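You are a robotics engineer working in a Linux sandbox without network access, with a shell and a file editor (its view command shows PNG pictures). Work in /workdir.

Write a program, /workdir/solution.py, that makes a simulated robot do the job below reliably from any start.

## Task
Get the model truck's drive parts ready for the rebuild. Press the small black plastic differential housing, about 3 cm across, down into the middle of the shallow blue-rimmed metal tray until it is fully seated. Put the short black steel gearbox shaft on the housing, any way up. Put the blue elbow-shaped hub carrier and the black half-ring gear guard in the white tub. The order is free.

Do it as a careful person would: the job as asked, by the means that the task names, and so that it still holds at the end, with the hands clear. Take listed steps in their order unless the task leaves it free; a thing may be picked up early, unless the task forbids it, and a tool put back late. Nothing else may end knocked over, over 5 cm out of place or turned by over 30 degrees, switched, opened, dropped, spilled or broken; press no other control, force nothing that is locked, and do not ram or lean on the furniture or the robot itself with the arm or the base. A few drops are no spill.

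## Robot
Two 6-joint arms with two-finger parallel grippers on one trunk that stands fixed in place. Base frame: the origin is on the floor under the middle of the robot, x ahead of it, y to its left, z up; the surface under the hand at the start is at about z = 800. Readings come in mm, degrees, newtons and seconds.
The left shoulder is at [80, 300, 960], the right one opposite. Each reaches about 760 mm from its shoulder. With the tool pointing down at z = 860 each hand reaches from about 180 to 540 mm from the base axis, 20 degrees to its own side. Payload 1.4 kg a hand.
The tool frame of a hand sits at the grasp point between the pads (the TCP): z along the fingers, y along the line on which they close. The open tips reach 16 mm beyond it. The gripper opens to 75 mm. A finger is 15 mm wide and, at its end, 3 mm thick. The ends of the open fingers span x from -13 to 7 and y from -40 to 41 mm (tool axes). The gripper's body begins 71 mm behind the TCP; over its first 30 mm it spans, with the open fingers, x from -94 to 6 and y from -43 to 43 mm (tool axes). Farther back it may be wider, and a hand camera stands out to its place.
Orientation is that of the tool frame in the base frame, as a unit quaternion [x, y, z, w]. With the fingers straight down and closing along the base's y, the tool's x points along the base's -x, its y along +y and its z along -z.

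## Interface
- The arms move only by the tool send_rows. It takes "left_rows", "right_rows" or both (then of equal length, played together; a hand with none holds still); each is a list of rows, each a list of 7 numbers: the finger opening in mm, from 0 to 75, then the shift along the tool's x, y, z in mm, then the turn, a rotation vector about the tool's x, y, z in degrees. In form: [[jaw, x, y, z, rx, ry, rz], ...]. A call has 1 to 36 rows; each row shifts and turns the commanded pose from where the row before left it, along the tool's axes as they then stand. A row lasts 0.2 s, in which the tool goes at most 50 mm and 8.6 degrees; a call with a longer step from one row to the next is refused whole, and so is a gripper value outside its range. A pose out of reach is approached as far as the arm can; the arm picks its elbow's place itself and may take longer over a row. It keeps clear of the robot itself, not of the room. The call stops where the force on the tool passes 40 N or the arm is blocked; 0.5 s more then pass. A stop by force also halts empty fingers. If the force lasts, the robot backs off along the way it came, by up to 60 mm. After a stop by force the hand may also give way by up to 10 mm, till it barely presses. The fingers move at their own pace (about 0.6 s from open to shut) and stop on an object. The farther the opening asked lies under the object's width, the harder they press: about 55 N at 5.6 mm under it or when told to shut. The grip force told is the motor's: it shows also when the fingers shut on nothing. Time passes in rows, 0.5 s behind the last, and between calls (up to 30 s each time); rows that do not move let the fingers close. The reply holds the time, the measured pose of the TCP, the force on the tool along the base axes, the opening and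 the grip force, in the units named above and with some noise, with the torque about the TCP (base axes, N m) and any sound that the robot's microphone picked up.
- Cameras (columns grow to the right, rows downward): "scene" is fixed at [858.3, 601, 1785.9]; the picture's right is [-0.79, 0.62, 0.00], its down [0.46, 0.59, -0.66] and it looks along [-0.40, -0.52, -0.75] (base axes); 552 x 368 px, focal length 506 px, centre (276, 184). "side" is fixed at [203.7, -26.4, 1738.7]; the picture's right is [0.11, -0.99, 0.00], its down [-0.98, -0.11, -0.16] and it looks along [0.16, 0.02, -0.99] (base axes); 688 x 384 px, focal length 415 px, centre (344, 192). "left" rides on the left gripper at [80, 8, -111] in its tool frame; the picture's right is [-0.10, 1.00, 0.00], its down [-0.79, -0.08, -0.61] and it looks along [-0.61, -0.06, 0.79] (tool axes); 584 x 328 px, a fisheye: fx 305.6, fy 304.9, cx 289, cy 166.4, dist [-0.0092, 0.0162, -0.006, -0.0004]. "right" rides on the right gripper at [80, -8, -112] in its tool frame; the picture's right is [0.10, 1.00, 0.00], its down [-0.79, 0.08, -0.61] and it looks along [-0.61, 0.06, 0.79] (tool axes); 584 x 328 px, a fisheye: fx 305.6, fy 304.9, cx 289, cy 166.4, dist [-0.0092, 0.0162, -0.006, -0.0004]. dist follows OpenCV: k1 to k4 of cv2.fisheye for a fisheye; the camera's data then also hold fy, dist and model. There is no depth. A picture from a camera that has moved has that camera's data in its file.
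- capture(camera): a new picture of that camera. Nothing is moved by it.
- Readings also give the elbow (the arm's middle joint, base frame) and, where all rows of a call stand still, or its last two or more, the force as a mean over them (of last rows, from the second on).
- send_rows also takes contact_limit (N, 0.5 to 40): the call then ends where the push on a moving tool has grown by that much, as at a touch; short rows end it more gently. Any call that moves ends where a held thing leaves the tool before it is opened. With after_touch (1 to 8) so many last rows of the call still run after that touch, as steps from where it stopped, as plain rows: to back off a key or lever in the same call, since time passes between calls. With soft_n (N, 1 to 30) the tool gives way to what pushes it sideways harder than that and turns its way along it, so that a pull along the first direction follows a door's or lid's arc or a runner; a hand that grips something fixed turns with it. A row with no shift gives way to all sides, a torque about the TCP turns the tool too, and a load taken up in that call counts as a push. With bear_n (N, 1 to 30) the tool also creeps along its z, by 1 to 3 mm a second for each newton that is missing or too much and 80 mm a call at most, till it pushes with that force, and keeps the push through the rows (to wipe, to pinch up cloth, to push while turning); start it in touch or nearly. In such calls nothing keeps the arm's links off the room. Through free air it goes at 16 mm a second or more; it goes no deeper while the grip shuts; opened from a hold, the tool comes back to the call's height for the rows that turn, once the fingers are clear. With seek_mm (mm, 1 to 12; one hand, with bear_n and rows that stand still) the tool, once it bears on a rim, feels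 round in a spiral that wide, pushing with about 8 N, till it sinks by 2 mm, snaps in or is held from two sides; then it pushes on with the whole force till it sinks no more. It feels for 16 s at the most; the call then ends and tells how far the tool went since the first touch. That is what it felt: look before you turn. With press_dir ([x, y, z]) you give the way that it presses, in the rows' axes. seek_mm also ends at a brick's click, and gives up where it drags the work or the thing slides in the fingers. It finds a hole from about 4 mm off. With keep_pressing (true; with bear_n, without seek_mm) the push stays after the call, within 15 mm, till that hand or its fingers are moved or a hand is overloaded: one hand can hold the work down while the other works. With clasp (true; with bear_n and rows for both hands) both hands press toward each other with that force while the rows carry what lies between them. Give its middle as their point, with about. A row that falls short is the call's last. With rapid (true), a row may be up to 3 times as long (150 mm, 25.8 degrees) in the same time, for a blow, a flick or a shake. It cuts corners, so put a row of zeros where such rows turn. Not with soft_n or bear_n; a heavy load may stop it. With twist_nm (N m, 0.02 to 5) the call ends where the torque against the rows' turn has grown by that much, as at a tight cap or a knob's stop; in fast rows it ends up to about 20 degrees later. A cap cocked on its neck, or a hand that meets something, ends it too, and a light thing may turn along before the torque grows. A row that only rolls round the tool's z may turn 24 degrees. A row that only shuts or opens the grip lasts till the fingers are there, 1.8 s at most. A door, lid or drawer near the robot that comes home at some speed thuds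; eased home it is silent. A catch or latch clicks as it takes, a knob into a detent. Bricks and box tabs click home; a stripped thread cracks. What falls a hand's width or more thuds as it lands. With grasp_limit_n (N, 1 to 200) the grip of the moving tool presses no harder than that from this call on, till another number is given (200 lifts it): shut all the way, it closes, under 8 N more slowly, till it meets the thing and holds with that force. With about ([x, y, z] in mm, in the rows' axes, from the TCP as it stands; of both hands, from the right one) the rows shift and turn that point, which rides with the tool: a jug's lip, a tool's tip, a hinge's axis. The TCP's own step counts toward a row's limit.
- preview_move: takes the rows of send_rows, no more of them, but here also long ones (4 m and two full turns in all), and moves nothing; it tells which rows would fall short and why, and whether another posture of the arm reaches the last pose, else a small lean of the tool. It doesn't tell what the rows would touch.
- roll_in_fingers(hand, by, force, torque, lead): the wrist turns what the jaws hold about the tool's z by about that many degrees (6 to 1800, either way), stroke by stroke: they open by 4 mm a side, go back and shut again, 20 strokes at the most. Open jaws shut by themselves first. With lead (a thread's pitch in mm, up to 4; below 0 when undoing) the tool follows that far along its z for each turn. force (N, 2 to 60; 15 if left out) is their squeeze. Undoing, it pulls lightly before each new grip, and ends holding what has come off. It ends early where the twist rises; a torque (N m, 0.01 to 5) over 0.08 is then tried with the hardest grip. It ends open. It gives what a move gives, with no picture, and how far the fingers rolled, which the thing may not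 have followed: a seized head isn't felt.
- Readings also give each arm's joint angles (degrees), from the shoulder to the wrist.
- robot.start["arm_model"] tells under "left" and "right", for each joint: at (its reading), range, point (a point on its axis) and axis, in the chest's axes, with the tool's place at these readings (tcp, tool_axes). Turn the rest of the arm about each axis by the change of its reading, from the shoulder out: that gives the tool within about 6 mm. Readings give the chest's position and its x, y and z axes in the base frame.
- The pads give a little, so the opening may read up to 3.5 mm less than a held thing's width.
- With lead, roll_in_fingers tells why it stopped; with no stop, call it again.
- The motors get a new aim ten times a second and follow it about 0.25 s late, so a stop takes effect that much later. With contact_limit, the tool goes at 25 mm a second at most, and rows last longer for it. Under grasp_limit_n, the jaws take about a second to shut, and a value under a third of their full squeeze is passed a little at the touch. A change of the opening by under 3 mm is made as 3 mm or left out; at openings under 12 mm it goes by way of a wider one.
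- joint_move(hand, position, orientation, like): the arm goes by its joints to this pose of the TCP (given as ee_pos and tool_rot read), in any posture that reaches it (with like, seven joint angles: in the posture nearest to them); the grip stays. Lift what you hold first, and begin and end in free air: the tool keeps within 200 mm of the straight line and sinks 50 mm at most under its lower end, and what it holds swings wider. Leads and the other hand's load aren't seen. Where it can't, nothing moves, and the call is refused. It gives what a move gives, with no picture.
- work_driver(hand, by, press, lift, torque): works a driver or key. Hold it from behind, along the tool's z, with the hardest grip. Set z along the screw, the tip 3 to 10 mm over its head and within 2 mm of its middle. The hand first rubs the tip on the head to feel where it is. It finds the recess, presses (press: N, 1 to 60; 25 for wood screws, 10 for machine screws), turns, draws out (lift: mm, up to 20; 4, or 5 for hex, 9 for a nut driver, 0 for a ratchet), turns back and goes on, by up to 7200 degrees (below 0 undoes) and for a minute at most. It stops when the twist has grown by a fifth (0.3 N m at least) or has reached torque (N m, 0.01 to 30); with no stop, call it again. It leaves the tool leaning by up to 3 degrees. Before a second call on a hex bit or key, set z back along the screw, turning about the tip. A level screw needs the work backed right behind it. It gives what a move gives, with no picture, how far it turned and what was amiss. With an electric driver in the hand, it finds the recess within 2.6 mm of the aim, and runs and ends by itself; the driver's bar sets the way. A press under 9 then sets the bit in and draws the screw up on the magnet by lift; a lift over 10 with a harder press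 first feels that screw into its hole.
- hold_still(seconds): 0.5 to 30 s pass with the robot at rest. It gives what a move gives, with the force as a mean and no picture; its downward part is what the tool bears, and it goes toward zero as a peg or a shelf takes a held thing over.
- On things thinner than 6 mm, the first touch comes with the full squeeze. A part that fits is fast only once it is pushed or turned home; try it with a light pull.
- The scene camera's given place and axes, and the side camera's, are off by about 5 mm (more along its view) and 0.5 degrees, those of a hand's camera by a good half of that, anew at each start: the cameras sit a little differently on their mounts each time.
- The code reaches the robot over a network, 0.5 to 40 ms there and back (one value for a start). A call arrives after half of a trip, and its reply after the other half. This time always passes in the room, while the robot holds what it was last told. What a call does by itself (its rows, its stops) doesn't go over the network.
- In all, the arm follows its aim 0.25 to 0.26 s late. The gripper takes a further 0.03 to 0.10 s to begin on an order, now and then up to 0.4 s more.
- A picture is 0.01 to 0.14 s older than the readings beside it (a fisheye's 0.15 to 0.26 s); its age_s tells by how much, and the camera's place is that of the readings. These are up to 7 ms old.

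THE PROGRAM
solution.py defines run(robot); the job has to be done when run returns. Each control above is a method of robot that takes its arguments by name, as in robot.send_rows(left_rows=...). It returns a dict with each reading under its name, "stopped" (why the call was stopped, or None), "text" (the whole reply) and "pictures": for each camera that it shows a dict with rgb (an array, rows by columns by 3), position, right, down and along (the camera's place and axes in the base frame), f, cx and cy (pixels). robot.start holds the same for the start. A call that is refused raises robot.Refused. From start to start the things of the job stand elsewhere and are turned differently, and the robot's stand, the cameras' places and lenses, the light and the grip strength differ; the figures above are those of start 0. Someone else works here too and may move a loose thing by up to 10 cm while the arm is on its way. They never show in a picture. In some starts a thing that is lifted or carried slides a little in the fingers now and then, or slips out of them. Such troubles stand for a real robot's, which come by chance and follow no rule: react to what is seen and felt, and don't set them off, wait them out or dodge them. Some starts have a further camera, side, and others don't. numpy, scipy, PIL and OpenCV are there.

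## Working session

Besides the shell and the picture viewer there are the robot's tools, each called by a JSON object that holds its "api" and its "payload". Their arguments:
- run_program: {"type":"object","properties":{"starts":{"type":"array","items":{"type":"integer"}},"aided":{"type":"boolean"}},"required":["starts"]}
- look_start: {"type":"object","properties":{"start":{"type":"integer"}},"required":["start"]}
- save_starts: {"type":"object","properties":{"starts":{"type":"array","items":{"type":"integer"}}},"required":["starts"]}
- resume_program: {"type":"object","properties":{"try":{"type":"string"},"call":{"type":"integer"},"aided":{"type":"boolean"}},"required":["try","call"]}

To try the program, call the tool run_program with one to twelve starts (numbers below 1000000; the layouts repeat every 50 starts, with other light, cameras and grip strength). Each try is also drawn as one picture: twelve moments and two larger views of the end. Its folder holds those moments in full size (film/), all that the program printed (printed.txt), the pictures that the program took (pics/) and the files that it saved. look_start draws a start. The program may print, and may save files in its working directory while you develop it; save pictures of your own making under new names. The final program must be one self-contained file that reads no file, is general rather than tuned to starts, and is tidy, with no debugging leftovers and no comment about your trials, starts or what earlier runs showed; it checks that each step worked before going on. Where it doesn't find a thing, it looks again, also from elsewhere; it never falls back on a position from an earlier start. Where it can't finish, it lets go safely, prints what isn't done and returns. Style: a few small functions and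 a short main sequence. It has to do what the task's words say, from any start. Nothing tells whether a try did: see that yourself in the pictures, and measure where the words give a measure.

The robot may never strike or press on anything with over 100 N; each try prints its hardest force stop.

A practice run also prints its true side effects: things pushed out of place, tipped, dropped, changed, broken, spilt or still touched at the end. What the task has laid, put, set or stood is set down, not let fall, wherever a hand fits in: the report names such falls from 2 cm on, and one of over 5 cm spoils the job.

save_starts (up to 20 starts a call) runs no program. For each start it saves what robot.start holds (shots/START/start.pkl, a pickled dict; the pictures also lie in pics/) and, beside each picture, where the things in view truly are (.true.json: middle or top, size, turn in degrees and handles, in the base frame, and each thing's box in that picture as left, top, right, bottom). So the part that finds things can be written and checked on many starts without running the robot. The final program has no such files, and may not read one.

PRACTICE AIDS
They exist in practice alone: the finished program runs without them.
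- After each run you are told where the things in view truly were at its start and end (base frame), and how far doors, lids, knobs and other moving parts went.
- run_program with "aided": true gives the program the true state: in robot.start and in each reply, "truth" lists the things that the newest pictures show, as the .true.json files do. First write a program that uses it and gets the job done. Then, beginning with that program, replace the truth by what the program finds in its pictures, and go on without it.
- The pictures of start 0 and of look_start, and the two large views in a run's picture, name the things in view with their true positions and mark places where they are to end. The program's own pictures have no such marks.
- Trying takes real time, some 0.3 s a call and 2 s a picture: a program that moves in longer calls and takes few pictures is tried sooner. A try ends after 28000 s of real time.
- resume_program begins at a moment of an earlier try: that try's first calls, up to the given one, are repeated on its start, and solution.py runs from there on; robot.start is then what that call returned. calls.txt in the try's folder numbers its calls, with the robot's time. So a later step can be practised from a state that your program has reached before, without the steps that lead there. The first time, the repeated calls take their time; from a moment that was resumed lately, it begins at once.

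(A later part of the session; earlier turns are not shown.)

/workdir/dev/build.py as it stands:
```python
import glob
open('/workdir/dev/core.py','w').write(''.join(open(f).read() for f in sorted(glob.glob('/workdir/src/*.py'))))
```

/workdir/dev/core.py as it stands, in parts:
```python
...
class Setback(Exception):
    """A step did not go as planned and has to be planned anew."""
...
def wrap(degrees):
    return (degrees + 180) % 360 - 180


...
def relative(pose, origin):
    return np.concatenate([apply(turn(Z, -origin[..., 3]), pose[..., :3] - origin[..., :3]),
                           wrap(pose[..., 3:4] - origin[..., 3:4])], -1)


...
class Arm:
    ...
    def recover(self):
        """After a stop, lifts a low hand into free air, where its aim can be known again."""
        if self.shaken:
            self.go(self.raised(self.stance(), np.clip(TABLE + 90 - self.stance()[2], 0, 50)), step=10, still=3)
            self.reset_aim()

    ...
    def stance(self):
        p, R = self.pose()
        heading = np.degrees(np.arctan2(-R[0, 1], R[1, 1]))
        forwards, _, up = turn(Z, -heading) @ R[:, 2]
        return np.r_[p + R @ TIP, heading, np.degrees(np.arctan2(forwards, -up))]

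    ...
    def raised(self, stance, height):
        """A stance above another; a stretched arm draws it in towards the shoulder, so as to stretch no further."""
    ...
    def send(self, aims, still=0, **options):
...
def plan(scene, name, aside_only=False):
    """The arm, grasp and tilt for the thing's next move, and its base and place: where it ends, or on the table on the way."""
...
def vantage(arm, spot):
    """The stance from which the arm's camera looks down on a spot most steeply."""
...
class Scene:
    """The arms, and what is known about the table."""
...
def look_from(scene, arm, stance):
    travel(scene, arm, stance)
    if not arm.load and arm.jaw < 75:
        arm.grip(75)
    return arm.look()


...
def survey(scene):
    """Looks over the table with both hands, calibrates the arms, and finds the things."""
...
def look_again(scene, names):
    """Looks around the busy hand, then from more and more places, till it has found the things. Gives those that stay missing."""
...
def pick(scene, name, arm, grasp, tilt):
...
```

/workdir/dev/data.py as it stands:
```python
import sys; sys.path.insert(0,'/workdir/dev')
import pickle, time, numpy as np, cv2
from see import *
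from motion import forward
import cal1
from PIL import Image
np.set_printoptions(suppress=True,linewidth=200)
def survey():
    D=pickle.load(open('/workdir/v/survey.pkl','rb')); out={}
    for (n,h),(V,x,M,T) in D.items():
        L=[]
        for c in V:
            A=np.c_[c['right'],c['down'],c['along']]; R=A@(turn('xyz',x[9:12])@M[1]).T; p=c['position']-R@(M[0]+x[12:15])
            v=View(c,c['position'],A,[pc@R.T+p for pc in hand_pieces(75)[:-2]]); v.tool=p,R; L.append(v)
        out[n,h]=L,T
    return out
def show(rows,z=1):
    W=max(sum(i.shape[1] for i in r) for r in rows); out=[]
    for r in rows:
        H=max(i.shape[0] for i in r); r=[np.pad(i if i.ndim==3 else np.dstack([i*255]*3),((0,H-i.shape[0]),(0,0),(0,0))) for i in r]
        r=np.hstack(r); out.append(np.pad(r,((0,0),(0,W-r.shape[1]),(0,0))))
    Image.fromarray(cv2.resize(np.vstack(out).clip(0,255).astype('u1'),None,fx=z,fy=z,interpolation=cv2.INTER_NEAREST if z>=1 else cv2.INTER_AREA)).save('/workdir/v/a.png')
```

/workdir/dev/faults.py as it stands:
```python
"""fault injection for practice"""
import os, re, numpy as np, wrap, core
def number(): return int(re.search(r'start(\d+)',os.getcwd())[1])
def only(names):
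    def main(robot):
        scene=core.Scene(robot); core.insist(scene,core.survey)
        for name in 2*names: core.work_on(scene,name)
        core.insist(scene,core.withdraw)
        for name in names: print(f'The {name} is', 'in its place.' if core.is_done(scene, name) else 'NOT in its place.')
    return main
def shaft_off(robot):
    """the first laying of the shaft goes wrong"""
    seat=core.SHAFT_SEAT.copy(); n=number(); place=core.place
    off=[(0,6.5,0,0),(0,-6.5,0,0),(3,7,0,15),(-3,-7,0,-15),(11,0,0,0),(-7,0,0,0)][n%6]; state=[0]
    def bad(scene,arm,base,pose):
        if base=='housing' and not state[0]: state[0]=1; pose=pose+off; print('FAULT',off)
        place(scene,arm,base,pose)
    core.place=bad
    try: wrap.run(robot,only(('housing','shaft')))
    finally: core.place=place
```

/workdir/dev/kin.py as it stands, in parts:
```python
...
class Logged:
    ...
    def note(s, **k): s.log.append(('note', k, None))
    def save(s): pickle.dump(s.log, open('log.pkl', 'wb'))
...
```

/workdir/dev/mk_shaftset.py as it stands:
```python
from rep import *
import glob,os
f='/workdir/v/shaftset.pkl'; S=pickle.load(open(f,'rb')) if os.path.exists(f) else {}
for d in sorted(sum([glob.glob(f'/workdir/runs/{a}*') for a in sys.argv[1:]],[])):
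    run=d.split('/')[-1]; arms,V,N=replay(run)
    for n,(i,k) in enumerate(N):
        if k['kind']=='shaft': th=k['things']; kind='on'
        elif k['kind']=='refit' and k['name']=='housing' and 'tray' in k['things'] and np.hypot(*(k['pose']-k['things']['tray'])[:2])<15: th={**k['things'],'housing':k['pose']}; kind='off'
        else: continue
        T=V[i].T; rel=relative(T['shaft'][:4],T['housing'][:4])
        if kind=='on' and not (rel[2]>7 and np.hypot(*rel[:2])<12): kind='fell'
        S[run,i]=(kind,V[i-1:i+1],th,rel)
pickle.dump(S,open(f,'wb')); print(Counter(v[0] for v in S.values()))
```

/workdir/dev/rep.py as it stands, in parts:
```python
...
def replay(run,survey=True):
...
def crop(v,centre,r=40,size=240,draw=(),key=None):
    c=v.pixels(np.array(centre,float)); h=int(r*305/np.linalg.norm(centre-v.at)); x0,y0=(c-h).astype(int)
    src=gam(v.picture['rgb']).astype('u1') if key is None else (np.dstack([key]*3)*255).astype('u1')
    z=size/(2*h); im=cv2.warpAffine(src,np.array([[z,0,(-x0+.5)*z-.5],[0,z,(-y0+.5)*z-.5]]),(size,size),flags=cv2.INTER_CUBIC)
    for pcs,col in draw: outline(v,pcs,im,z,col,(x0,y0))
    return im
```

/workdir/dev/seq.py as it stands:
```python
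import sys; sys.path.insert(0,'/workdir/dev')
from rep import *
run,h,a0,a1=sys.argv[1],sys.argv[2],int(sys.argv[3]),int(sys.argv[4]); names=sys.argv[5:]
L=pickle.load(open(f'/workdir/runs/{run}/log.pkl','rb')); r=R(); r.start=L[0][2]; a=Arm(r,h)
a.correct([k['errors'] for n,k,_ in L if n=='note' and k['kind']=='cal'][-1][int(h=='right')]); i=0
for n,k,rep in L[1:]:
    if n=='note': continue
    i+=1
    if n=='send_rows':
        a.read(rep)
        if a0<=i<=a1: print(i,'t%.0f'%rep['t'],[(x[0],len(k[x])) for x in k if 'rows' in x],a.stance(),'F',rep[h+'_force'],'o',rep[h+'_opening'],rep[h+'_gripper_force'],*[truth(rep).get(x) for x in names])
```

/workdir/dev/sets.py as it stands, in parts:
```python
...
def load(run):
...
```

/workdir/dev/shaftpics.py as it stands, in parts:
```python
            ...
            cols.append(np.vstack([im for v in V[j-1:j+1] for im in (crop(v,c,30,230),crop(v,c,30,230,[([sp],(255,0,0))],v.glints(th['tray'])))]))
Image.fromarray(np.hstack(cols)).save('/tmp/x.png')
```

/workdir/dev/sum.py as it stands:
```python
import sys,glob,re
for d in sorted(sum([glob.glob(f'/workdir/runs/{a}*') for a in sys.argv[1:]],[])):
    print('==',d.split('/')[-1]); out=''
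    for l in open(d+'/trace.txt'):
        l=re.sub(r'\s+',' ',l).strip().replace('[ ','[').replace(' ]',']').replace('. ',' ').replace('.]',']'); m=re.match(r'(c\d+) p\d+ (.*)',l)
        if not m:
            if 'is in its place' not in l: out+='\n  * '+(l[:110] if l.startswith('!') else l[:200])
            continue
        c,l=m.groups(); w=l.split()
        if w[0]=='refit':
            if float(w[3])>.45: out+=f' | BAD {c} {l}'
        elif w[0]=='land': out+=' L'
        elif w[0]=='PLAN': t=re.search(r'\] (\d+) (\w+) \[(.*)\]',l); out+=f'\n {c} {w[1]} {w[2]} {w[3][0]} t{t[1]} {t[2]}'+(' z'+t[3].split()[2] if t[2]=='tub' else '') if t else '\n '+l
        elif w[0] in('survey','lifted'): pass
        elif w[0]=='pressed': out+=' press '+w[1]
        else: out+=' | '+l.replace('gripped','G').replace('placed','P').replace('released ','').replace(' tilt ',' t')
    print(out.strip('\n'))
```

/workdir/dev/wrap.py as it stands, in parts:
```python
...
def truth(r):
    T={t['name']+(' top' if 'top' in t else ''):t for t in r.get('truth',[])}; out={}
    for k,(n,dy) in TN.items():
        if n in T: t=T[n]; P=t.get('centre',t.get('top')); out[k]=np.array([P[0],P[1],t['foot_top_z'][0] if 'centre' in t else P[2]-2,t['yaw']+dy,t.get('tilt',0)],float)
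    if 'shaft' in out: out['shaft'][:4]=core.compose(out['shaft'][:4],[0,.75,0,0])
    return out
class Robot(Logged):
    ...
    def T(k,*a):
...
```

```bash
cd /workdir; python dev/sum.py 038 | sed 's/\( | search [a-z]* 0.3[05] None\)\{2,\}/ | search.. None xN/g' | cut -c1-250; cd dev; python mk_shaftset.py 038
```

```text
== 038_start24
 c50 housing 3.3 l t34 tray L | G b79 14.8 [0.1 1.3] [-0.4 0.7 0.5 3.2] t2
 c64 housing 2.3 l t34 tray L | P b44 13.8 [0.3 0.3 -3.3 -0.4] t14 press 8 | housing rel [-0.2 -1.4 2 -79] t0.0
 c85 shaft 12.8 l t34 housing L | G b95 8.6 [0.1 0.7] [-0.1 1.1 -1.7 -0.7] t0
 c99 shaft 10.3 l t34 housing
  * FAULT (0, 6.5, 0, 0) L | P b36 8.5 [-1.4 0.5 2.2 0.3] t1 | shaft rel [-1.4 14.9 -12 116] t90.0 | glint 0.19
  * the shaft does not lie on the housing | search shaft 0.25 [569.5 35 800 562.6] err [-14.7 -0 10 112.6] t90
 c121 shaft 46.6 l t34 housing L L L L | G b22 2.5 [-0.4 -1.2] [5.5 -28.3 -11.9 132.3] t91
  * missed the shaft | search shaft 0.18 [557.3 -13.3 800 132.1] err [-29 -23 10 154.1] t90
 c145 shaft 57.4 l t34 housing L L L L L | G b38 13.5 [2.8 1.9] [2 33.8 -12.2 -136.7] t90
  * missed the shaft | search.. None xN
  * cannot see the shaft | search shaft 0.17 [555.7 -18.7 800 146.3] err [-31.4 -27.4 10 156.3] t90
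 c228 shaft 41.9 l t34 housing | BAD c232 refit shaft s 0.64 err [-26.6 -25.8 10.7 150.2] tilt 90
  * the shaft is not where it was | search.. None xN
  * cannot see the shaft | search shaft 0.17 [555.5 -19.2 800 145.9] err [-31.7 -27.9 10 155.9] t90
 c296 shaft 43.2 r t49 None | BAD c301 refit shaft s 0.52 err [-22.2 -27 11.1 146.8] tilt 90 | BAD c303 refit shaft s 0.50 err [-24.2 -25.8 12.1 147.9] tilt 90 | BAD c305 refit shaft s 0.55 err [-26.8 -24.1 13.1 149.5] tilt 90 L L L L L | G b16 0.0 [
  * missed the shaft | search.. None xN
  * cannot see the shaft
  * The shaft is NOT in its place.
  * calls 379 pics 151 t 760.0 real 1205
== 038_start25
 c50 housing 3.8 l t34 tray L | G b115 14.5 [0.4 0.2] [1.9 2.7 -1.7 1.3] t0
 c64 housing 2.7 l t34 tray L L L | P b36 14.3 [2.6 -1.5 0.5 1] t1 press 8 | housing rel [0 0 2 82] t0.0
 c88 shaft 13.4 l t34 housing L | G b107 8.6 [0.2 1.2] [1.3 0.4 0.1 -0.1] t0
 c102 shaft 9.5 l t34 housing
  * FAULT (0, -6.5, 0, 0) L | P b39 8.6 [0.4 -1.9 2.6 -0.3] t0 | shaft rel [0.3 -14.5 -11 106] t90.0 | glint 0.16
  * the shaft does not lie on the housing | search.. None xN | search shaft 0.25 [599.9 89.7 800 140.8] err [-16.8 7.4 9 -153.2] t90
 c141 shaft 49.7 l t40 None L L L L L
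  * ! 159 stopped in row 1 (left hand): the held thing left the tool; the commanded pose is now the measured one s
  * left arm: stopped in row 1 (left hand): the held thing left the tool; the commanded pose is now the measured one | search shaft 0.24 [603.6 89.3 800 124.1] err [-15.2 13.3 9 -144.9] t90
 c165 shaft 54.7 l t45 None L L L | G b57 8.6 [0.7 -0.7] [15.6 -0.2 -10.5 116.7] t90
 c181 shaft 25.7 l t45 None L | P b82 8.6 [14.5 0 -13.3 117.1] t90 | shaft rel [246.5 25.2 -13 168] t90.0
 c187 shaft 17.0 l t0 None L | G b85 8.6 [0.2 0.1] [-19.9 -0.3 -10.9 118.2] t90
 c201 shaft 16.6 l t0 None L | P b78 8.6 [-18.9 0.5 -10.1 116.9] t90 | shaft rel [252.6 18.8 -13 -161] t90.0
 c207 shaft 13.3 l t34 housing L | G b96 8.6 [-0.5 1.2] [-19 1 -11.1 117.9] t90
 c220 shaft 9.4 l t34 housing L | P b37 8.6 [-17 -1.5 -8.8 118.2] t90 | shaft rel [21.5 -17.4 -7 -44] t90.0 | glint 0.07
  * the shaft does not lie on the housing | search.. None xN
  * cannot see the shaft | search.. None xN
  * cannot see the shaft | search.. None xN
  * cannot see the shaft
  * The shaft is NOT in its place.
  * calls 416 pics 167 t 826.1 real 1342
== 038_start26
 c50 housing 3.4 l t34 tray L | G b90 15.2 [0.6 1.2] [0.3 1 -0.8 0.7] t1
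  * ! 63 stopped in row 5 (left hand): the held thing left the tool; the commanded pose is now the measured one st
  * left arm: the housing has slipped out | search housing 0.20 [402.4 -6.6 800 167.4] err [0.4 0.4 13 -122.6] t115
 c69 housing 3.2 l t34 tray L | G b91 12.2 [-0.1 1] [2.2 -0.6 -13.7 136.2] t89
 c82 housing 2.1 l t34 tray L L L L L | P b42 12.2 [0.8 -0.7 -9.8 135.8] t89 press 8 | housing rel [-1.3 -1.8 -9 -134] t90.0
 c110 shaft 16.5 r t10 None L | G b67 8.7 [-0.3 1.1] [0.3 0.5 -0.3 0.1] t0
 c123 shaft 16.2 r t10 None L | P b76 8.7 [0.4 0.7 -0.3 -0.4] t1 | shaft rel [43.3 -290.8 9 28] t0.0
 c129 shaft 12.6 l t34 housing L | G b103 8.7 [0.5 1.5] [-0.6 2.1 -0.5 0.4] t1
 c143 shaft 8.7 l t34 housing
  * FAULT (3, 7, 0, 15) L L L | P b49 8.4 [-0.8 0.8 2.8 0.7] t1 | shaft rel [13.5 -10.4 -1 -4] t90.0 | glint 0.42
  * calls 166 pics 57 t 295.0 real 469
== 038_start29
 c50 housing 2.5 l t27 tray L | G b110 14.5 [-0.4 0.4] [0.4 1.2 -1.8 2.1] t0
 c64 housing 1.6 l t27 tray L | P b43 14.5 [1.6 1.6 0.6 1.6] t0 press 12 | housing rel [0.3 -1 2 92] t0.0
 c85 shaft 14.8 r t10 None L | G b83 8.7 [-1 0.3] [0 -1.1 -0.2 1.1] t0
 c98 shaft 14.5 r t10 None L | P b69 8.7 [-1.1 -1.3 -1.2 0.2] t1 | shaft rel [170.5 76.3 -2 103] t0.0
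 c104 shaft 11.2 l t27 housing L | G b88 8.5 [0.1 0.7] [-1.8 1.5 -0.3 -0.2] t0
 c118 shaft 9.3 l t27 housing
  * FAULT (-7, 0, 0, 0) L L L L L | P b43 8.5 [0.4 0.5 1.3 0.2] t1 | shaft rel [-2.9 -1.4 8 179] t5.0 | glint 0.28
  * the shaft does not lie on the housing | search.. None xN | search shaft 0.24 [566.1 36 800 274.1] err [19 1.2 -10 -72.9] t5
 c203 shaft 65.5 r t49 None | BAD c207 refit shaft s 0.79 err [28.2 -23.9 -10.2 -83.8] tilt 5
  * the shaft is not where it was | search.. None xN
  * cannot see the shaft | search.. None xN
  * cannot see the shaft | search.. None xN
  * cannot see the shaft | search.. None xN
  * cannot see the shaft | search.. None xN
  * cannot see the shaft
  * The shaft is NOT in its place.
  * calls 504 pics 220 t 1057.3 real 1606
== 038_start34
 c50 housing 3.6 l t34 tray L | G b83 15.2 [0.9 1.7] [-1.4 -2.7 0.5 2.7] t0
 c64 housing 2.9 l t34 tray L L L L | P b36 15.1 [-1.3 -1.8 1.4 2.6] t1 press 12 | housing rel [-0.9 0.4 2 -77] t0.0
 c91 shaft 10.5 r t20 housing | BAD c96 refit shaft s 1.23 err [65.6 -13.5 -0.6 -0.1] tilt 0
  * the shaft is not where it was | search shaft 0.12 [361.3 -164.6 800 160.9] err [1.6 0.1 0 0.9] t0
 c101 shaft 14.5 r t20 housing L | G b113 8.6 [0.1 0.5] [-0.5 -0.2 -0.5 -0.3] t1
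 c114 shaft 8.8 r t20 housing
  * FAULT (11, 0, 0, 0)
  * ! 120 stopped in row 7 (right hand): the force on the tool passed its limit at 40 N (the readings are from aft
  * right arm: stopped in row 7 (right hand): the force on the tool passed its limit at 40 N (the readings are from after the stop); the commanded pose is now the measured one
 c121 shaft 10.4 r t20 housing L | P b33 8.6 [-1.7 -3.2 1.5 -0.6] t1 | shaft rel [3.6 -0.8 11 -179] t4.0 | glint 0.70
  * calls 140 pics 52 t 253.8 real 385
== 038_start39
 c50 housing 3.8 l t34 tray L | G b109 14.2 [0.3 1.2] [2.5 0.7 -2.6 0.6] t4
 c64 housing 2.9 l t34 tray L | P b38 13.4 [1.6 0.8 -3.5 -0.4] t14 press 10 | housing rel [1 -1 2 -68] t0.0
 c85 shaft 16.4 r t27 None L | G b54 8.6 [0.7 0.8] [-1.1 -2.3 0.5 -1.2] t0
 c98 shaft 15.5 r t27 None L | P b80 8.6 [0.5 -0.8 -0.1 -0.9] t1 | shaft rel [-57 -158.7 -2 -82] t0.0
 c104 shaft 11.8 l t34 housing L | G b79 9.0 [0.6 0.8] [0.5 -0.6 -0.7 -0.1] t0
 c118 shaft 10.1 l t34 housing
  * FAULT (-3, -7, 0, -15) L L L L L | P b15 9.0 [-5.1 -5.6 0.9 -0.1] t2 | shaft rel [-7.2 -26.8 0 172] t0.0 | glint 0.23
  * the shaft does not lie on the housing | search.. None xN | search shaft 0.26 [528.5 26.8 800 96.2] err [0.2 1.8 -2 1.2] t0
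 c165 shaft 35.1 l t34 housing L | G b36 8.5 [-0.6 -0.4] [-1.2 -0.1 0.5 -0.7] t0
 c179 shaft 11.9 l t34 housing L | P b34 8.5 [-2.3 -0.2 0.9 -0.7] t0 | shaft rel [2.7 -13.9 -1 -160] t56.0 | glint 0.20
  * the shaft does not lie on the housing | search.. None xN
  * cannot see the shaft | search.. None xN
  * cannot see the shaft | search.. None xN
  * cannot see the shaft | search.. None xN
  * cannot see the shaft | search.. None xN
  * cannot see the shaft
  * The shaft is NOT in its place.
  * calls 493 pics 212 t 1016.3 real 1637
Counter({'off': 34, 'on': 27, 'fell': 6})
```

```bash
cd /workdir; python dev/seq.py 038_start26 left 59 64 housing | cut -c1-200; python dev/seq.py 030_start7 right 133 136 housing | cut -c1-200;  python dev/seq.py 030_start8 right 84 87 carrier | cut -c1-200; python dev/seq.py 030_start9 left 120 166 housing | cut -c1-200 | tail -12; python dev/seq.py 038_start34 right 115 135 shaft housing | cut -c1-220; python - <<'E'
import pickle,numpy as np
L=[x for x in pickle.load(open('/workdir/runs/038_start26/log.pkl','rb')) if x[0]!='note']
print(np.array(L[63][1]['left_rows']).round(2)); print(L[63][2]['text'][-400:])
E
```

```text
59 t112 [('l', 7)] [400.9 -21.3 815.9 -23.5  34. ] F [0.2, 0.2, 2.1] o 30.8 0.1 [398. -20. 800. -24.   0.]
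61 t115 [('l', 12)] [401.6 -20.9 806.3 -23.6  34.2] F [-0.3, -0.2, 3.0] o 30.8 0.1 [398. -20. 800. -24.   0.]
62 t117 [('l', 3)] [402.2 -22.3 806.5 -23.7  34.5] F [-0.7, -0.8, 2.3] o 15.2 11.4 [398. -21. 800. -23.   1.]
63 t120 [('l', 5)] [402.8 -21.7 835.7 -23.6  34.4] F [0.1, -0.3, 0.1] o 0.0 29.5 [402.  -7. 787. -70. 115.]
64 t122 [('l', 9)] [402.6 -21.6 884.3 -23.6  34. ] F [-0.2, 1.2, -3.1] o 0.0 30.1 [402.  -7. 787. -70. 115.]
133 t284 [('r', 14)] [395.2 144.  806.4  52.   26.7] F [-0.8, -3.5, 1.3] o 29.6 0.0 [399. 143. 800.  52.   0.]
134 t286 [('r', 3)] [395.4 146.4 806.   52.   27.4] F [0.7, -0.1, 2.4] o 15.0 13.7 [398. 144. 800.  54.   2.]
135 t288 [('r', 5)] [392.9 143.6 827.7  52.   26.4] F [1.2, 1.5, 1.1] o 0.0 4.7 [395. 143. 800.  58.   0.]
136 t291 [('r', 9)] [391.7 142.  872.7  52.   25.9] F [0.1, -0.1, -1.3] o 0.0 4.8 [395. 143. 800.  58.   0.]
84 t176 [('r', 16)] [315.5 -97.1 807.3 -22.9   9.8] F [-1.1, 1.0, 1.7] o 39.0 0.0 [330. -97. 800.  67.   0.]
85 t178 [('r', 3)] [314.7 -97.2 807.  -22.5   9.7] F [-1.7, -0.7, 1.8] o 25.8 8.8 [330. -97. 800.  67.   0.]
86 t180 [('r', 5)] [318.3 -95.1 839.1 -22.6  10.1] F [-2.5, -0.3, -0.1] o 8.6 0.0 [324. -80. 800.  70.   0.]
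87 t183 [('r', 9)] [317.9 -94.6 888.4 -22.7  10. ] F [-1.0, -0.7, -1.8] o 0.0 43.7 [324. -80. 800.  70.   0.]
149 t298 [('l', 7)] [626.4  31.5 822.  -26.2  33.5] F [-2.3, 0.4, 2.7] o 31.1 0.4 [626.  30. 802. -30.   0.]
151 t300 [('l', 5)] [624.6  33.3 808.3 -26.2  33.2] F [6.5, -2.9, 0.1] o 31.1 0.1 [626.  30. 802. -30.   0.]
153 t302 [('l', 7)] [629.1  31.3 807.9 -26.3  34.5] F [-10.5, 5.0, -0.3] o 31.1 0.0 [626.  30. 802. -30.   0.]
154 t304 [('l', 3)] [631.8  30.4 813.8 -26.2  35. ] F [-7.4, 2.5, 1.2] o 13.3 11.8 [628.  31. 805. -24.   9.]
155 t306 [('l', 5)] [638.2  27.5 856.9 -26.1  37.2] F [-2.5, 0.7, -2.2] o 13.3 12.4 [634.  28. 846. -24.  10.]
157 t308 [('l', 6)] [616.8  39.  895.2 -33.8  33.7] F [-6.1, 2.0, -3.3] o 13.3 12.5 [610.  40. 883. -31.   9.]
158 t309 [('l', 3)] [624.9  34.3 883.3 -33.8  34.4] F [-9.8, 4.3, -2.1] o 13.3 12.1 [616.  37. 872. -31.   9.]
160 t311 [('l', 7)] [557.8  67.7 893.5 -25.1  22.7] F [11.9, -4.9, 2.5] o 13.3 12.1 [561.  64. 894. -22.  13.]
162 t315 [('l', 18)] [288.7 389.5 941.8  20.3   1.1] F [3.8, 0.7, 0.0] o 13.3 12.0 [286. 386. 921.  31.  34.]
163 t320 [('r', 20)] [288.5 389.5 941.7  20.3   1.1] F [3.2, 0.9, 0.4] o 13.3 11.1 [286. 386. 921.  31.  34.]
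165 t322 [('r', 18)] [288.4 389.1 941.3  20.2   1.1] F [-0.8, -1.0, 0.1] o 0.0 6.1 [-725.  257.   16. -186.  167.]
166 t323 [('r', 4)] [288.4 389.1 941.3  20.2   1.1] F [0.2, 0.4, 0.8] o 0.0 5.7 [-891.  468.    0.  112.    0.]
115 t209 [('r', 19)] [515.4  -1.1 909.5  38.3  20.4] F [-10.9, -8.0, -4.3] o 8.6 22.1 [ 502.5  -12.6  896.  -142.     2. ] [521.  -3. 802.  35.   0.]
116 t210 [('r', 4)] [520.    1.8 887.4  38.3  19.7] F [-8.4, -6.2, -2.0] o 8.6 22.7 [ 511.5   -6.6  882.  -142.     1. ] [521.  -3. 802.  35.   0.]
118 t213 [('r', 13)] [537.6  14.4 850.3  37.9  20.3] F [-7.8, -5.0, -1.3] o 8.6 22.6 [ 522.5    1.4  844.  -142.     0. ] [521.  -3. 802.  35.   0.]
120 t215 [('r', 7)] [528.8   8.3 820.1  37.3  16.1] F [-6.2, -2.4, -2.9] o 8.6 22.7 [ 513.5   -4.6  815.  -143.     2. ] [521.  -3. 802.  35.   0.]
121 t217 [('r', 9)] [521.8   2.  881.8  37.3  18.2] F [7.2, 4.3, 0.7] o 8.6 22.4 [ 507.5   -9.6  874.  -143.     1. ] [521.  -3. 802.  35.   0.]
122 t219 [('r', 5)] [516.5  -1.6 903.8  37.2  20. ] F [11.5, 8.4, 2.5] o 8.6 22.2 [ 512.5   -5.6  907.  -143.     3. ] [521.  -3. 802.  35.   0.]
123 t220 [('r', 3)] [520.7   1.7 897.8  37.3  21. ] F [1.9, 0.3, 2.2] o 8.6 22.8 [ 512.5   -5.6  892.  -143.     2. ] [521.  -3. 802.  35.   0.]
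125 t224 [('r', 15)] [522.3   3.4 850.3  38.   20.1] F [-11.4, -7.9, -1.7] o 8.6 22.7 [ 516.5   -3.6  846.  -142.     1. ] [521.  -3. 802.  35.   0.]
127 t226 [('r', 7)] [526.9   5.8 840.3  37.1  20.7] F [-1.2, -0.7, -0.3] o 8.6 22.5 [ 520.5   -1.6  836.  -143.     2. ] [521.  -3. 802.  35.   0.]
129 t228 [('r', 10)] [530.9   6.9 836.6  37.2  20.9] F [-1.2, -0.7, 1.2] o 8.6 22.7 [ 524.5   -1.6  833.  -143.     2. ] [521.  -3. 802.  35.   0.]
131 t233 [('r', 19)] [530.3   6.9 818.   37.6  20. ] F [0.2, -0.1, 2.6] o 8.6 22.8 [ 524.5   -1.6  814.  -143.     1. ] [521.  -3. 802.  35.   0.]
132 t234 [('r', 3)] [530.4   6.7 817.9  37.6  20. ] F [-3.2, -1.4, -0.2] o 16.6 0.2 [ 524.4   -1.6  813.  -144.     4. ] [521.  -3. 802.  35.   0.]
133 t236 [('r', 9)] [524.2   3.  835.5  37.8  19.2] F [-1.2, -0.5, -1.6] o 16.6 0.1 [ 524.4   -1.6  813.  -144.     4. ] [521.  -3. 802.  35.   0.]
134 t238 [('r', 7)] [475.3 -26.9 903.7  33.3  17.6] F [5.4, 3.8, 1.1] o 16.6 0.1 [ 524.4   -1.6  813.  -144.     4. ] [521.  -3. 802.  35.   0.]
135 t240 [('r', 3)] [475.1 -26.7 903.7  32.9  17.6] F [3.1, 2.7, -0.3] o 74.7 0.1 [ 524.4   -1.6  813.  -144.     4. ] [521.  -3. 802.  35.   0.]
[[ 0.000e+00 -1.638e+01 -1.890e+00 -1.359e+01  5.800e-01 -1.630e+00
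  -4.200e-01]
 [ 0.000e+00 -4.220e+00  5.000e-01 -6.270e+00 -8.000e-02  0.000e+00
   1.000e-02]
 [ 0.000e+00 -4.280e+00  2.300e-01 -6.200e+00  0.000e+00 -0.000e+00
  -0.000e+00]
 [ 0.000e+00 -4.160e+00  3.000e-01 -6.310e+00  0.000e+00 -0.000e+00
  -0.000e+00]
 [ 0.000e+00  0.000e+00  0.000e+00  0.000e+00  0.000e+00  0.000e+00
   0.000e+00]]
ing: 74.9
right_gripper_force: 0.1
right_joint angles: [-21.3, 6.5, 0.0, 104.6, 70.4, 89.1, -0.6]
right_elbow: [107.1, -318.0, 1222.2]
left joints allow a turn about the tool's z of: [140.0, -100.0]
chest position: [0.0, -0.1, 959.9]
chest axes: [[1.0, 0.0, 0.0], [0.0, 1.0, 0.0], [0.0, 0.0, 1.0]]
stopped in row 5 (left hand): the held thing left the tool; the commanded pose is now the measured one
```

```bash
cd /workdir; cat > dev/slip_exp.py <<'E'
import numpy as np, wrap
np.set_printoptions(suppress=True,linewidth=220,precision=1)
def show(tag,r,h,name):
    print(tag,'t',r['t'],r[h+'_ee_pos'],'o',r[h+'_opening'],r[h+'_gripper_force'],wrap.truth(r).get(name),r['stopped'])
def lift(robot,h='left',name='housing',dz=4,n=12,force=None,tilt=34):
    up=np.array([-np.sin(np.radians(tilt)),0,-np.cos(np.radians(tilt))])
    if force: show('grip',robot.send_rows(**{h+'_rows':[[0,0,0,0,0,0,0]]*2},grasp_limit_n=force),h,name)
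    for i in range(n):
        r=robot.send_rows(**{h+'_rows':[[0,*(up*(14 if i==0 else dz)),0,0,0]]}); show(i,r,h,name)
        if r[h+'_opening']<1: break
    show('end',robot.hold_still(seconds=.5),h,name)
E
cat > solution.py <<'E'
import sys; sys.path.insert(0,'/workdir/dev')
import slip_exp
def run(robot): slip_exp.lift(robot)
E
```

```text
(no output)
```

{"api": "resume_program", "payload": {"try": "038_start26", "call": 62, "aided": true}}

```text
start 26: the program ran to its end; ended at 127 s after 13 calls; force stops 0; side effects: diff housing is still touched; picture: runs/039_start26/film.png
truly, at the start (base frame, mm): differential housing middle [398.0, -20.0, 806.0], turned 21.0 degrees; blue parts tray top [625.0, 109.0, 802.0], turned 61.0 degrees; gearbox shaft middle [348.0, 35.0, 805.0], turned 126.0 degrees; blue hub carrier middle [459.0, -5.0, 808.0], turned 97.0 degrees; screw tub middle [532.0, -121.0, 834.0], turned 90.0 degrees; gear guard middle [533.0, 74.0, 810.0], turned 54.0 degrees; 8 mm socket screw middle [565.0, 324.0, 804.0], turned -90.0 degrees; swollen battery pack middle [575.0, -300.0, 815.0], turned -85.0 degrees; front right wheel hub middle [567.0, 409.0, 854.0], turned to 0.0 degrees (shut 0.0, open 360.0); wire offcut middle [580.0, 265.0, 804.0], turned -90.0 degrees; outer pack socket middle [626.0, 308.0, 806.0], turned -16.0 degrees; wire offcut middle [620.0, 246.0, 804.0], turned -90.0 degrees; black battery lead middle [643.0, 386.0, 852.0]; red battery lead middle [649.0, 384.0, 853.0]; wire offcut middle [562.0, 511.0, 804.0], turned -90.0 degrees; slanted shim middle [675.0, 360.0, 804.0], turned -108.0 degrees
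truly, at the end (base frame, mm): differential housing middle [394.0, -15.0, 841.0], turned 25.0 degrees; blue parts tray top [625.0, 109.0, 802.0], turned 61.0 degrees; gearbox shaft middle [348.0, 35.0, 805.0], turned 126.0 degrees; blue hub carrier middle [459.0, -5.0, 808.0], turned 97.0 degrees; screw tub middle [532.0, -121.0, 834.0], turned 90.0 degrees; gear guard middle [533.0, 74.0, 810.0], turned 54.0 degrees; blue parts tray middle [621.0, 109.0, 806.0], turned 81.0 degrees; nut driver middle [700.0, 30.0, 815.0], turned 86.0 degrees; hex key middle [685.0, -160.0, 802.0], turned -80.0 degrees; swollen battery pack middle [575.0, -300.0, 815.0], turned -85.0 degrees; wire offcut middle [580.0, 265.0, 804.0], turned -90.0 degrees; wire offcut middle [620.0, 246.0, 804.0], turned -90.0 degrees; battery pack middle [765.0, 80.0, 812.0], turned -89.0 degrees; steering wheel middle [741.0, -175.0, 952.0], turned to -0.0 degrees (shut -35.0, open 35.0); outer pack socket middle [626.0, 308.0, 806.0], turned -16.0 degrees; battery pack middle [800.0, -80.0, 812.0], turned -86.0 degrees
truly, parts that move: front right wheel hub turns from 0 (shut) to 360 (open) degrees: 0 at the start, 0 to 0 on the way, 0 at the end; steering wheel turns from -35 (shut) to 35 (open) degrees: -0 at the start, -0 to -0 on the way, -0 at the end; transmitter power switch slides from 0 (shut) to 8 (open) mm: 0 at the start, 0 to 0 on the way, 0 at the end; throttle trigger slides from 0 (shut) to 12 (open) mm: -0 at the start, -0 to -0 on the way, -0 at the end
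0 t 118.0 [399.1, -16.8, 818.5] o 15.2 10.0 [395. -18. 800. -22.   2.] None
1 t 118.7 [397.1, -14.5, 819.8] o 15.2 10.8 [392. -15. 801. -22.   3.] None
2 t 119.4 [397.2, -14.1, 824.0] o 16.0 0.0 [392. -16. 800. -20.   2.] None
3 t 120.6 [397.4, -14.8, 827.3] o 12.2 11.3 [394. -14. 803. -20.   1.] None
4 t 121.3 [397.0, -14.5, 831.4] o 12.2 11.3 [393. -14. 807. -20.   1.] None
5 t 122.0 [397.0, -13.6, 835.6] o 12.2 11.7 [393. -13. 811. -20.   1.] None
6 t 122.8 [397.6, -14.3, 839.4] o 12.2 11.7 [393. -14. 814. -20.   1.] None
7 t 123.5 [397.4, -13.9, 843.4] o 12.2 11.7 [393. -14. 819. -20.   1.] None
8 t 124.2 [397.4, -14.3, 848.0] o 12.2 11.4 [393. -14. 823. -20.   1.] None
9 t 124.9 [398.0, -14.5, 850.4] o 12.2 11.6 [394. -14. 826. -20.   1.] None
10 t 125.6 [398.1, -15.0, 854.4] o 12.2 11.7 [394. -15. 829. -20.   1.] None
11 t 126.3 [398.6, -14.7, 858.9] o 12.2 11.0 [394. -15. 834. -20.   1.] None
end t 127.3 [398.3, -15.2, 859.0] o 12.2 11.1 [394. -15. 834. -20.   1.] None
```

```bash
cd /workdir; cat > /tmp/a.py <<'E'
import sys; sys.path.insert(0,'/workdir/dev')
from rep import *
from PIL import Image
arms,V,N=replay('038_start26')
ims=[]
for j in list(range(24,34))+[39,40]:
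    v=V[j]; T=v.T['housing']; c=np.r_[T[:2],806 if T[2]<820 else T[2]+6]; print(j,v.hand,T,v.at)
    ims.append(crop(v,c,28,280))
Image.fromarray(np.vstack([np.hstack(ims[i:i+4]) for i in (0,4,8)])).save('/tmp/x.png')
E
python /tmp/a.py; grep -n "refit housing\|search hous" runs/038_start26/trace.txt | cut -c1-120
```

```text
24 left [398. -20. 800. -24.   0.] [279.4  39.1 938.4]
25 left [398. -20. 800. -24.   0.] [280.7  39.5 897.7]
26 left [398. -20. 800. -24.   0.] [280.   40.  884.7]
27 left [398. -20. 800. -24.   0.] [280.1  39.8 878.5]
28 left [402.  -7. 787. -70. 115.] [ 318.    43.5 1023.7]
29 left [402.  -7. 787. -70. 115.] [ 307.7  101.7 1020.7]
30 left [402.  -7. 787. -70. 115.] [271.5  30.4 937.3]
31 left [402.  -7. 787. -70. 115.] [274.7  34.2 897.6]
32 left [402.  -7. 787. -70. 115.] [273.6  34.5 885.7]
33 left [402.  -7. 787. -70. 115.] [272.2  36.9 876.8]
39 left [626. 107. 791. -73.  90.] [444.7 177.7 988.9]
40 right [626. 107. 791. -73.  90.] [399.8 -60.4 971.7]
3:c54 p24  refit housing s 0.13 err [-0.6 -0.7  0.   0.5] tilt 0
4:c56 p25  refit housing s 0.13 err [-0.8 -0.8  0.3  0.5] tilt 0
5:c58 p26  refit housing s 0.12 err [-1.  -0.5  0.6  0.6] tilt 0
6:c60 p27  refit housing s 0.13 err [-1.2 -0.4  0.8  0.7] tilt 0
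11:c69 p29 search housing 0.20 [402.4  -6.6 800.  167.4] err [   0.4    0.4   13.  -122.6] tilt 115
13:c72 p30  refit housing s 0.29 err [   1.2    0.3   13.2 -124.8] tilt 115
14:c74 p31  refit housing s 0.32 err [   0.5    0.    13.7 -125.5] tilt 115
15:c76 p32  refit housing s 0.29 err [  -0.3    0.1   14.3 -125.6] tilt 115
16:c78 p33  refit housing s 0.28 err [  -1.1    0.3   14.7 -126. ] tilt 115
34:c110 p40  refit housing s 0.36 err [  -1.5    0.5    8.6 -136.1] tilt 90
```

View /tmp/x.png

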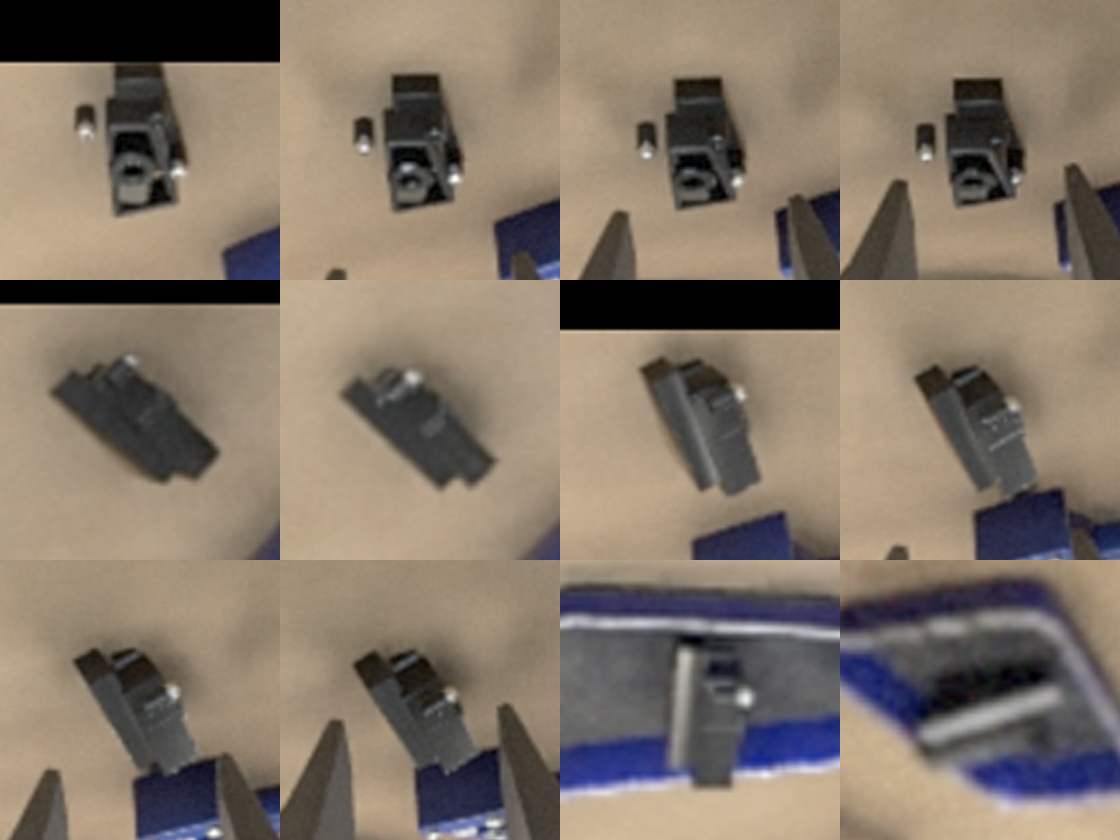

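```bash
cd /workdir; cat >> dev/faults.py <<'E'
def slack(arm,lift=0):
    """lets the load slip the way the gripper does"""
    w=arm.opening; arm.load=None; arm.jaw=w+3.2; arm.send([arm.aim],still=1); arm.jaw=0.; arm.send([arm.aim],still=1)
def drops(robot):
    rng=np.random.default_rng(number())
    def main(robot):
        scene=core.Scene(robot); core.survey(scene)
        def once(scene,name):
            for a in scene.arms: a.recover()
            if core.look_again(scene,[name]): raise core.Setback('lost')
            arm,grasp,tilt=core.plan(scene,name)[:3]; core.pick(scene,name,arm,grasp,tilt)
            h=rng.choice([25,25,50,90]); s=arm.stance(); arm.go(arm.raised(s,800+grasp[2]+h-s[2]),step=10,still=1)
            before=robot.T[name].copy(); slack(arm); arm.go(arm.raised(arm.stance(),40),still=2)
            for side in (-35,35): core.look_from(scene,arm,core.vantage(arm,robot.T[name][:2]+[0,side]))
            t=robot.T[name]; print('DROP',name,'h',h,'tilt',tilt,'->',core.relative(t[:4],s[:4])[:2],'rest',t[4],'foot',t[2]); robot.note(kind='drop',name=name,truth=dict(robot.T),things=dict(scene.things))
            if t[4]>12:
                other=scene.arms[arm is scene.arms[0]]
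                for side in (-35,35): core.look_from(scene,other,core.vantage(other,t[:2]+[0,side]))
                robot.note(kind='tumbled',name=name,truth=dict(robot.T),things=dict(scene.things)); scene.things[name]=t[:4]*[1,1,0,1]+[0,0,800,0]; return True
            scene.things[name]=t[:4].copy()
        for name in ('housing','shaft','carrier','guard'):
            for i in range(4):
                try:
                    if once(scene,name): break
                except core.Setback as e: print(e)
    wrap.run(robot,main)
E
cat > solution.py <<'E'
import sys; sys.path.insert(0,'/workdir/dev')
from faults import drops as run
E
```

```text
(no output)
```

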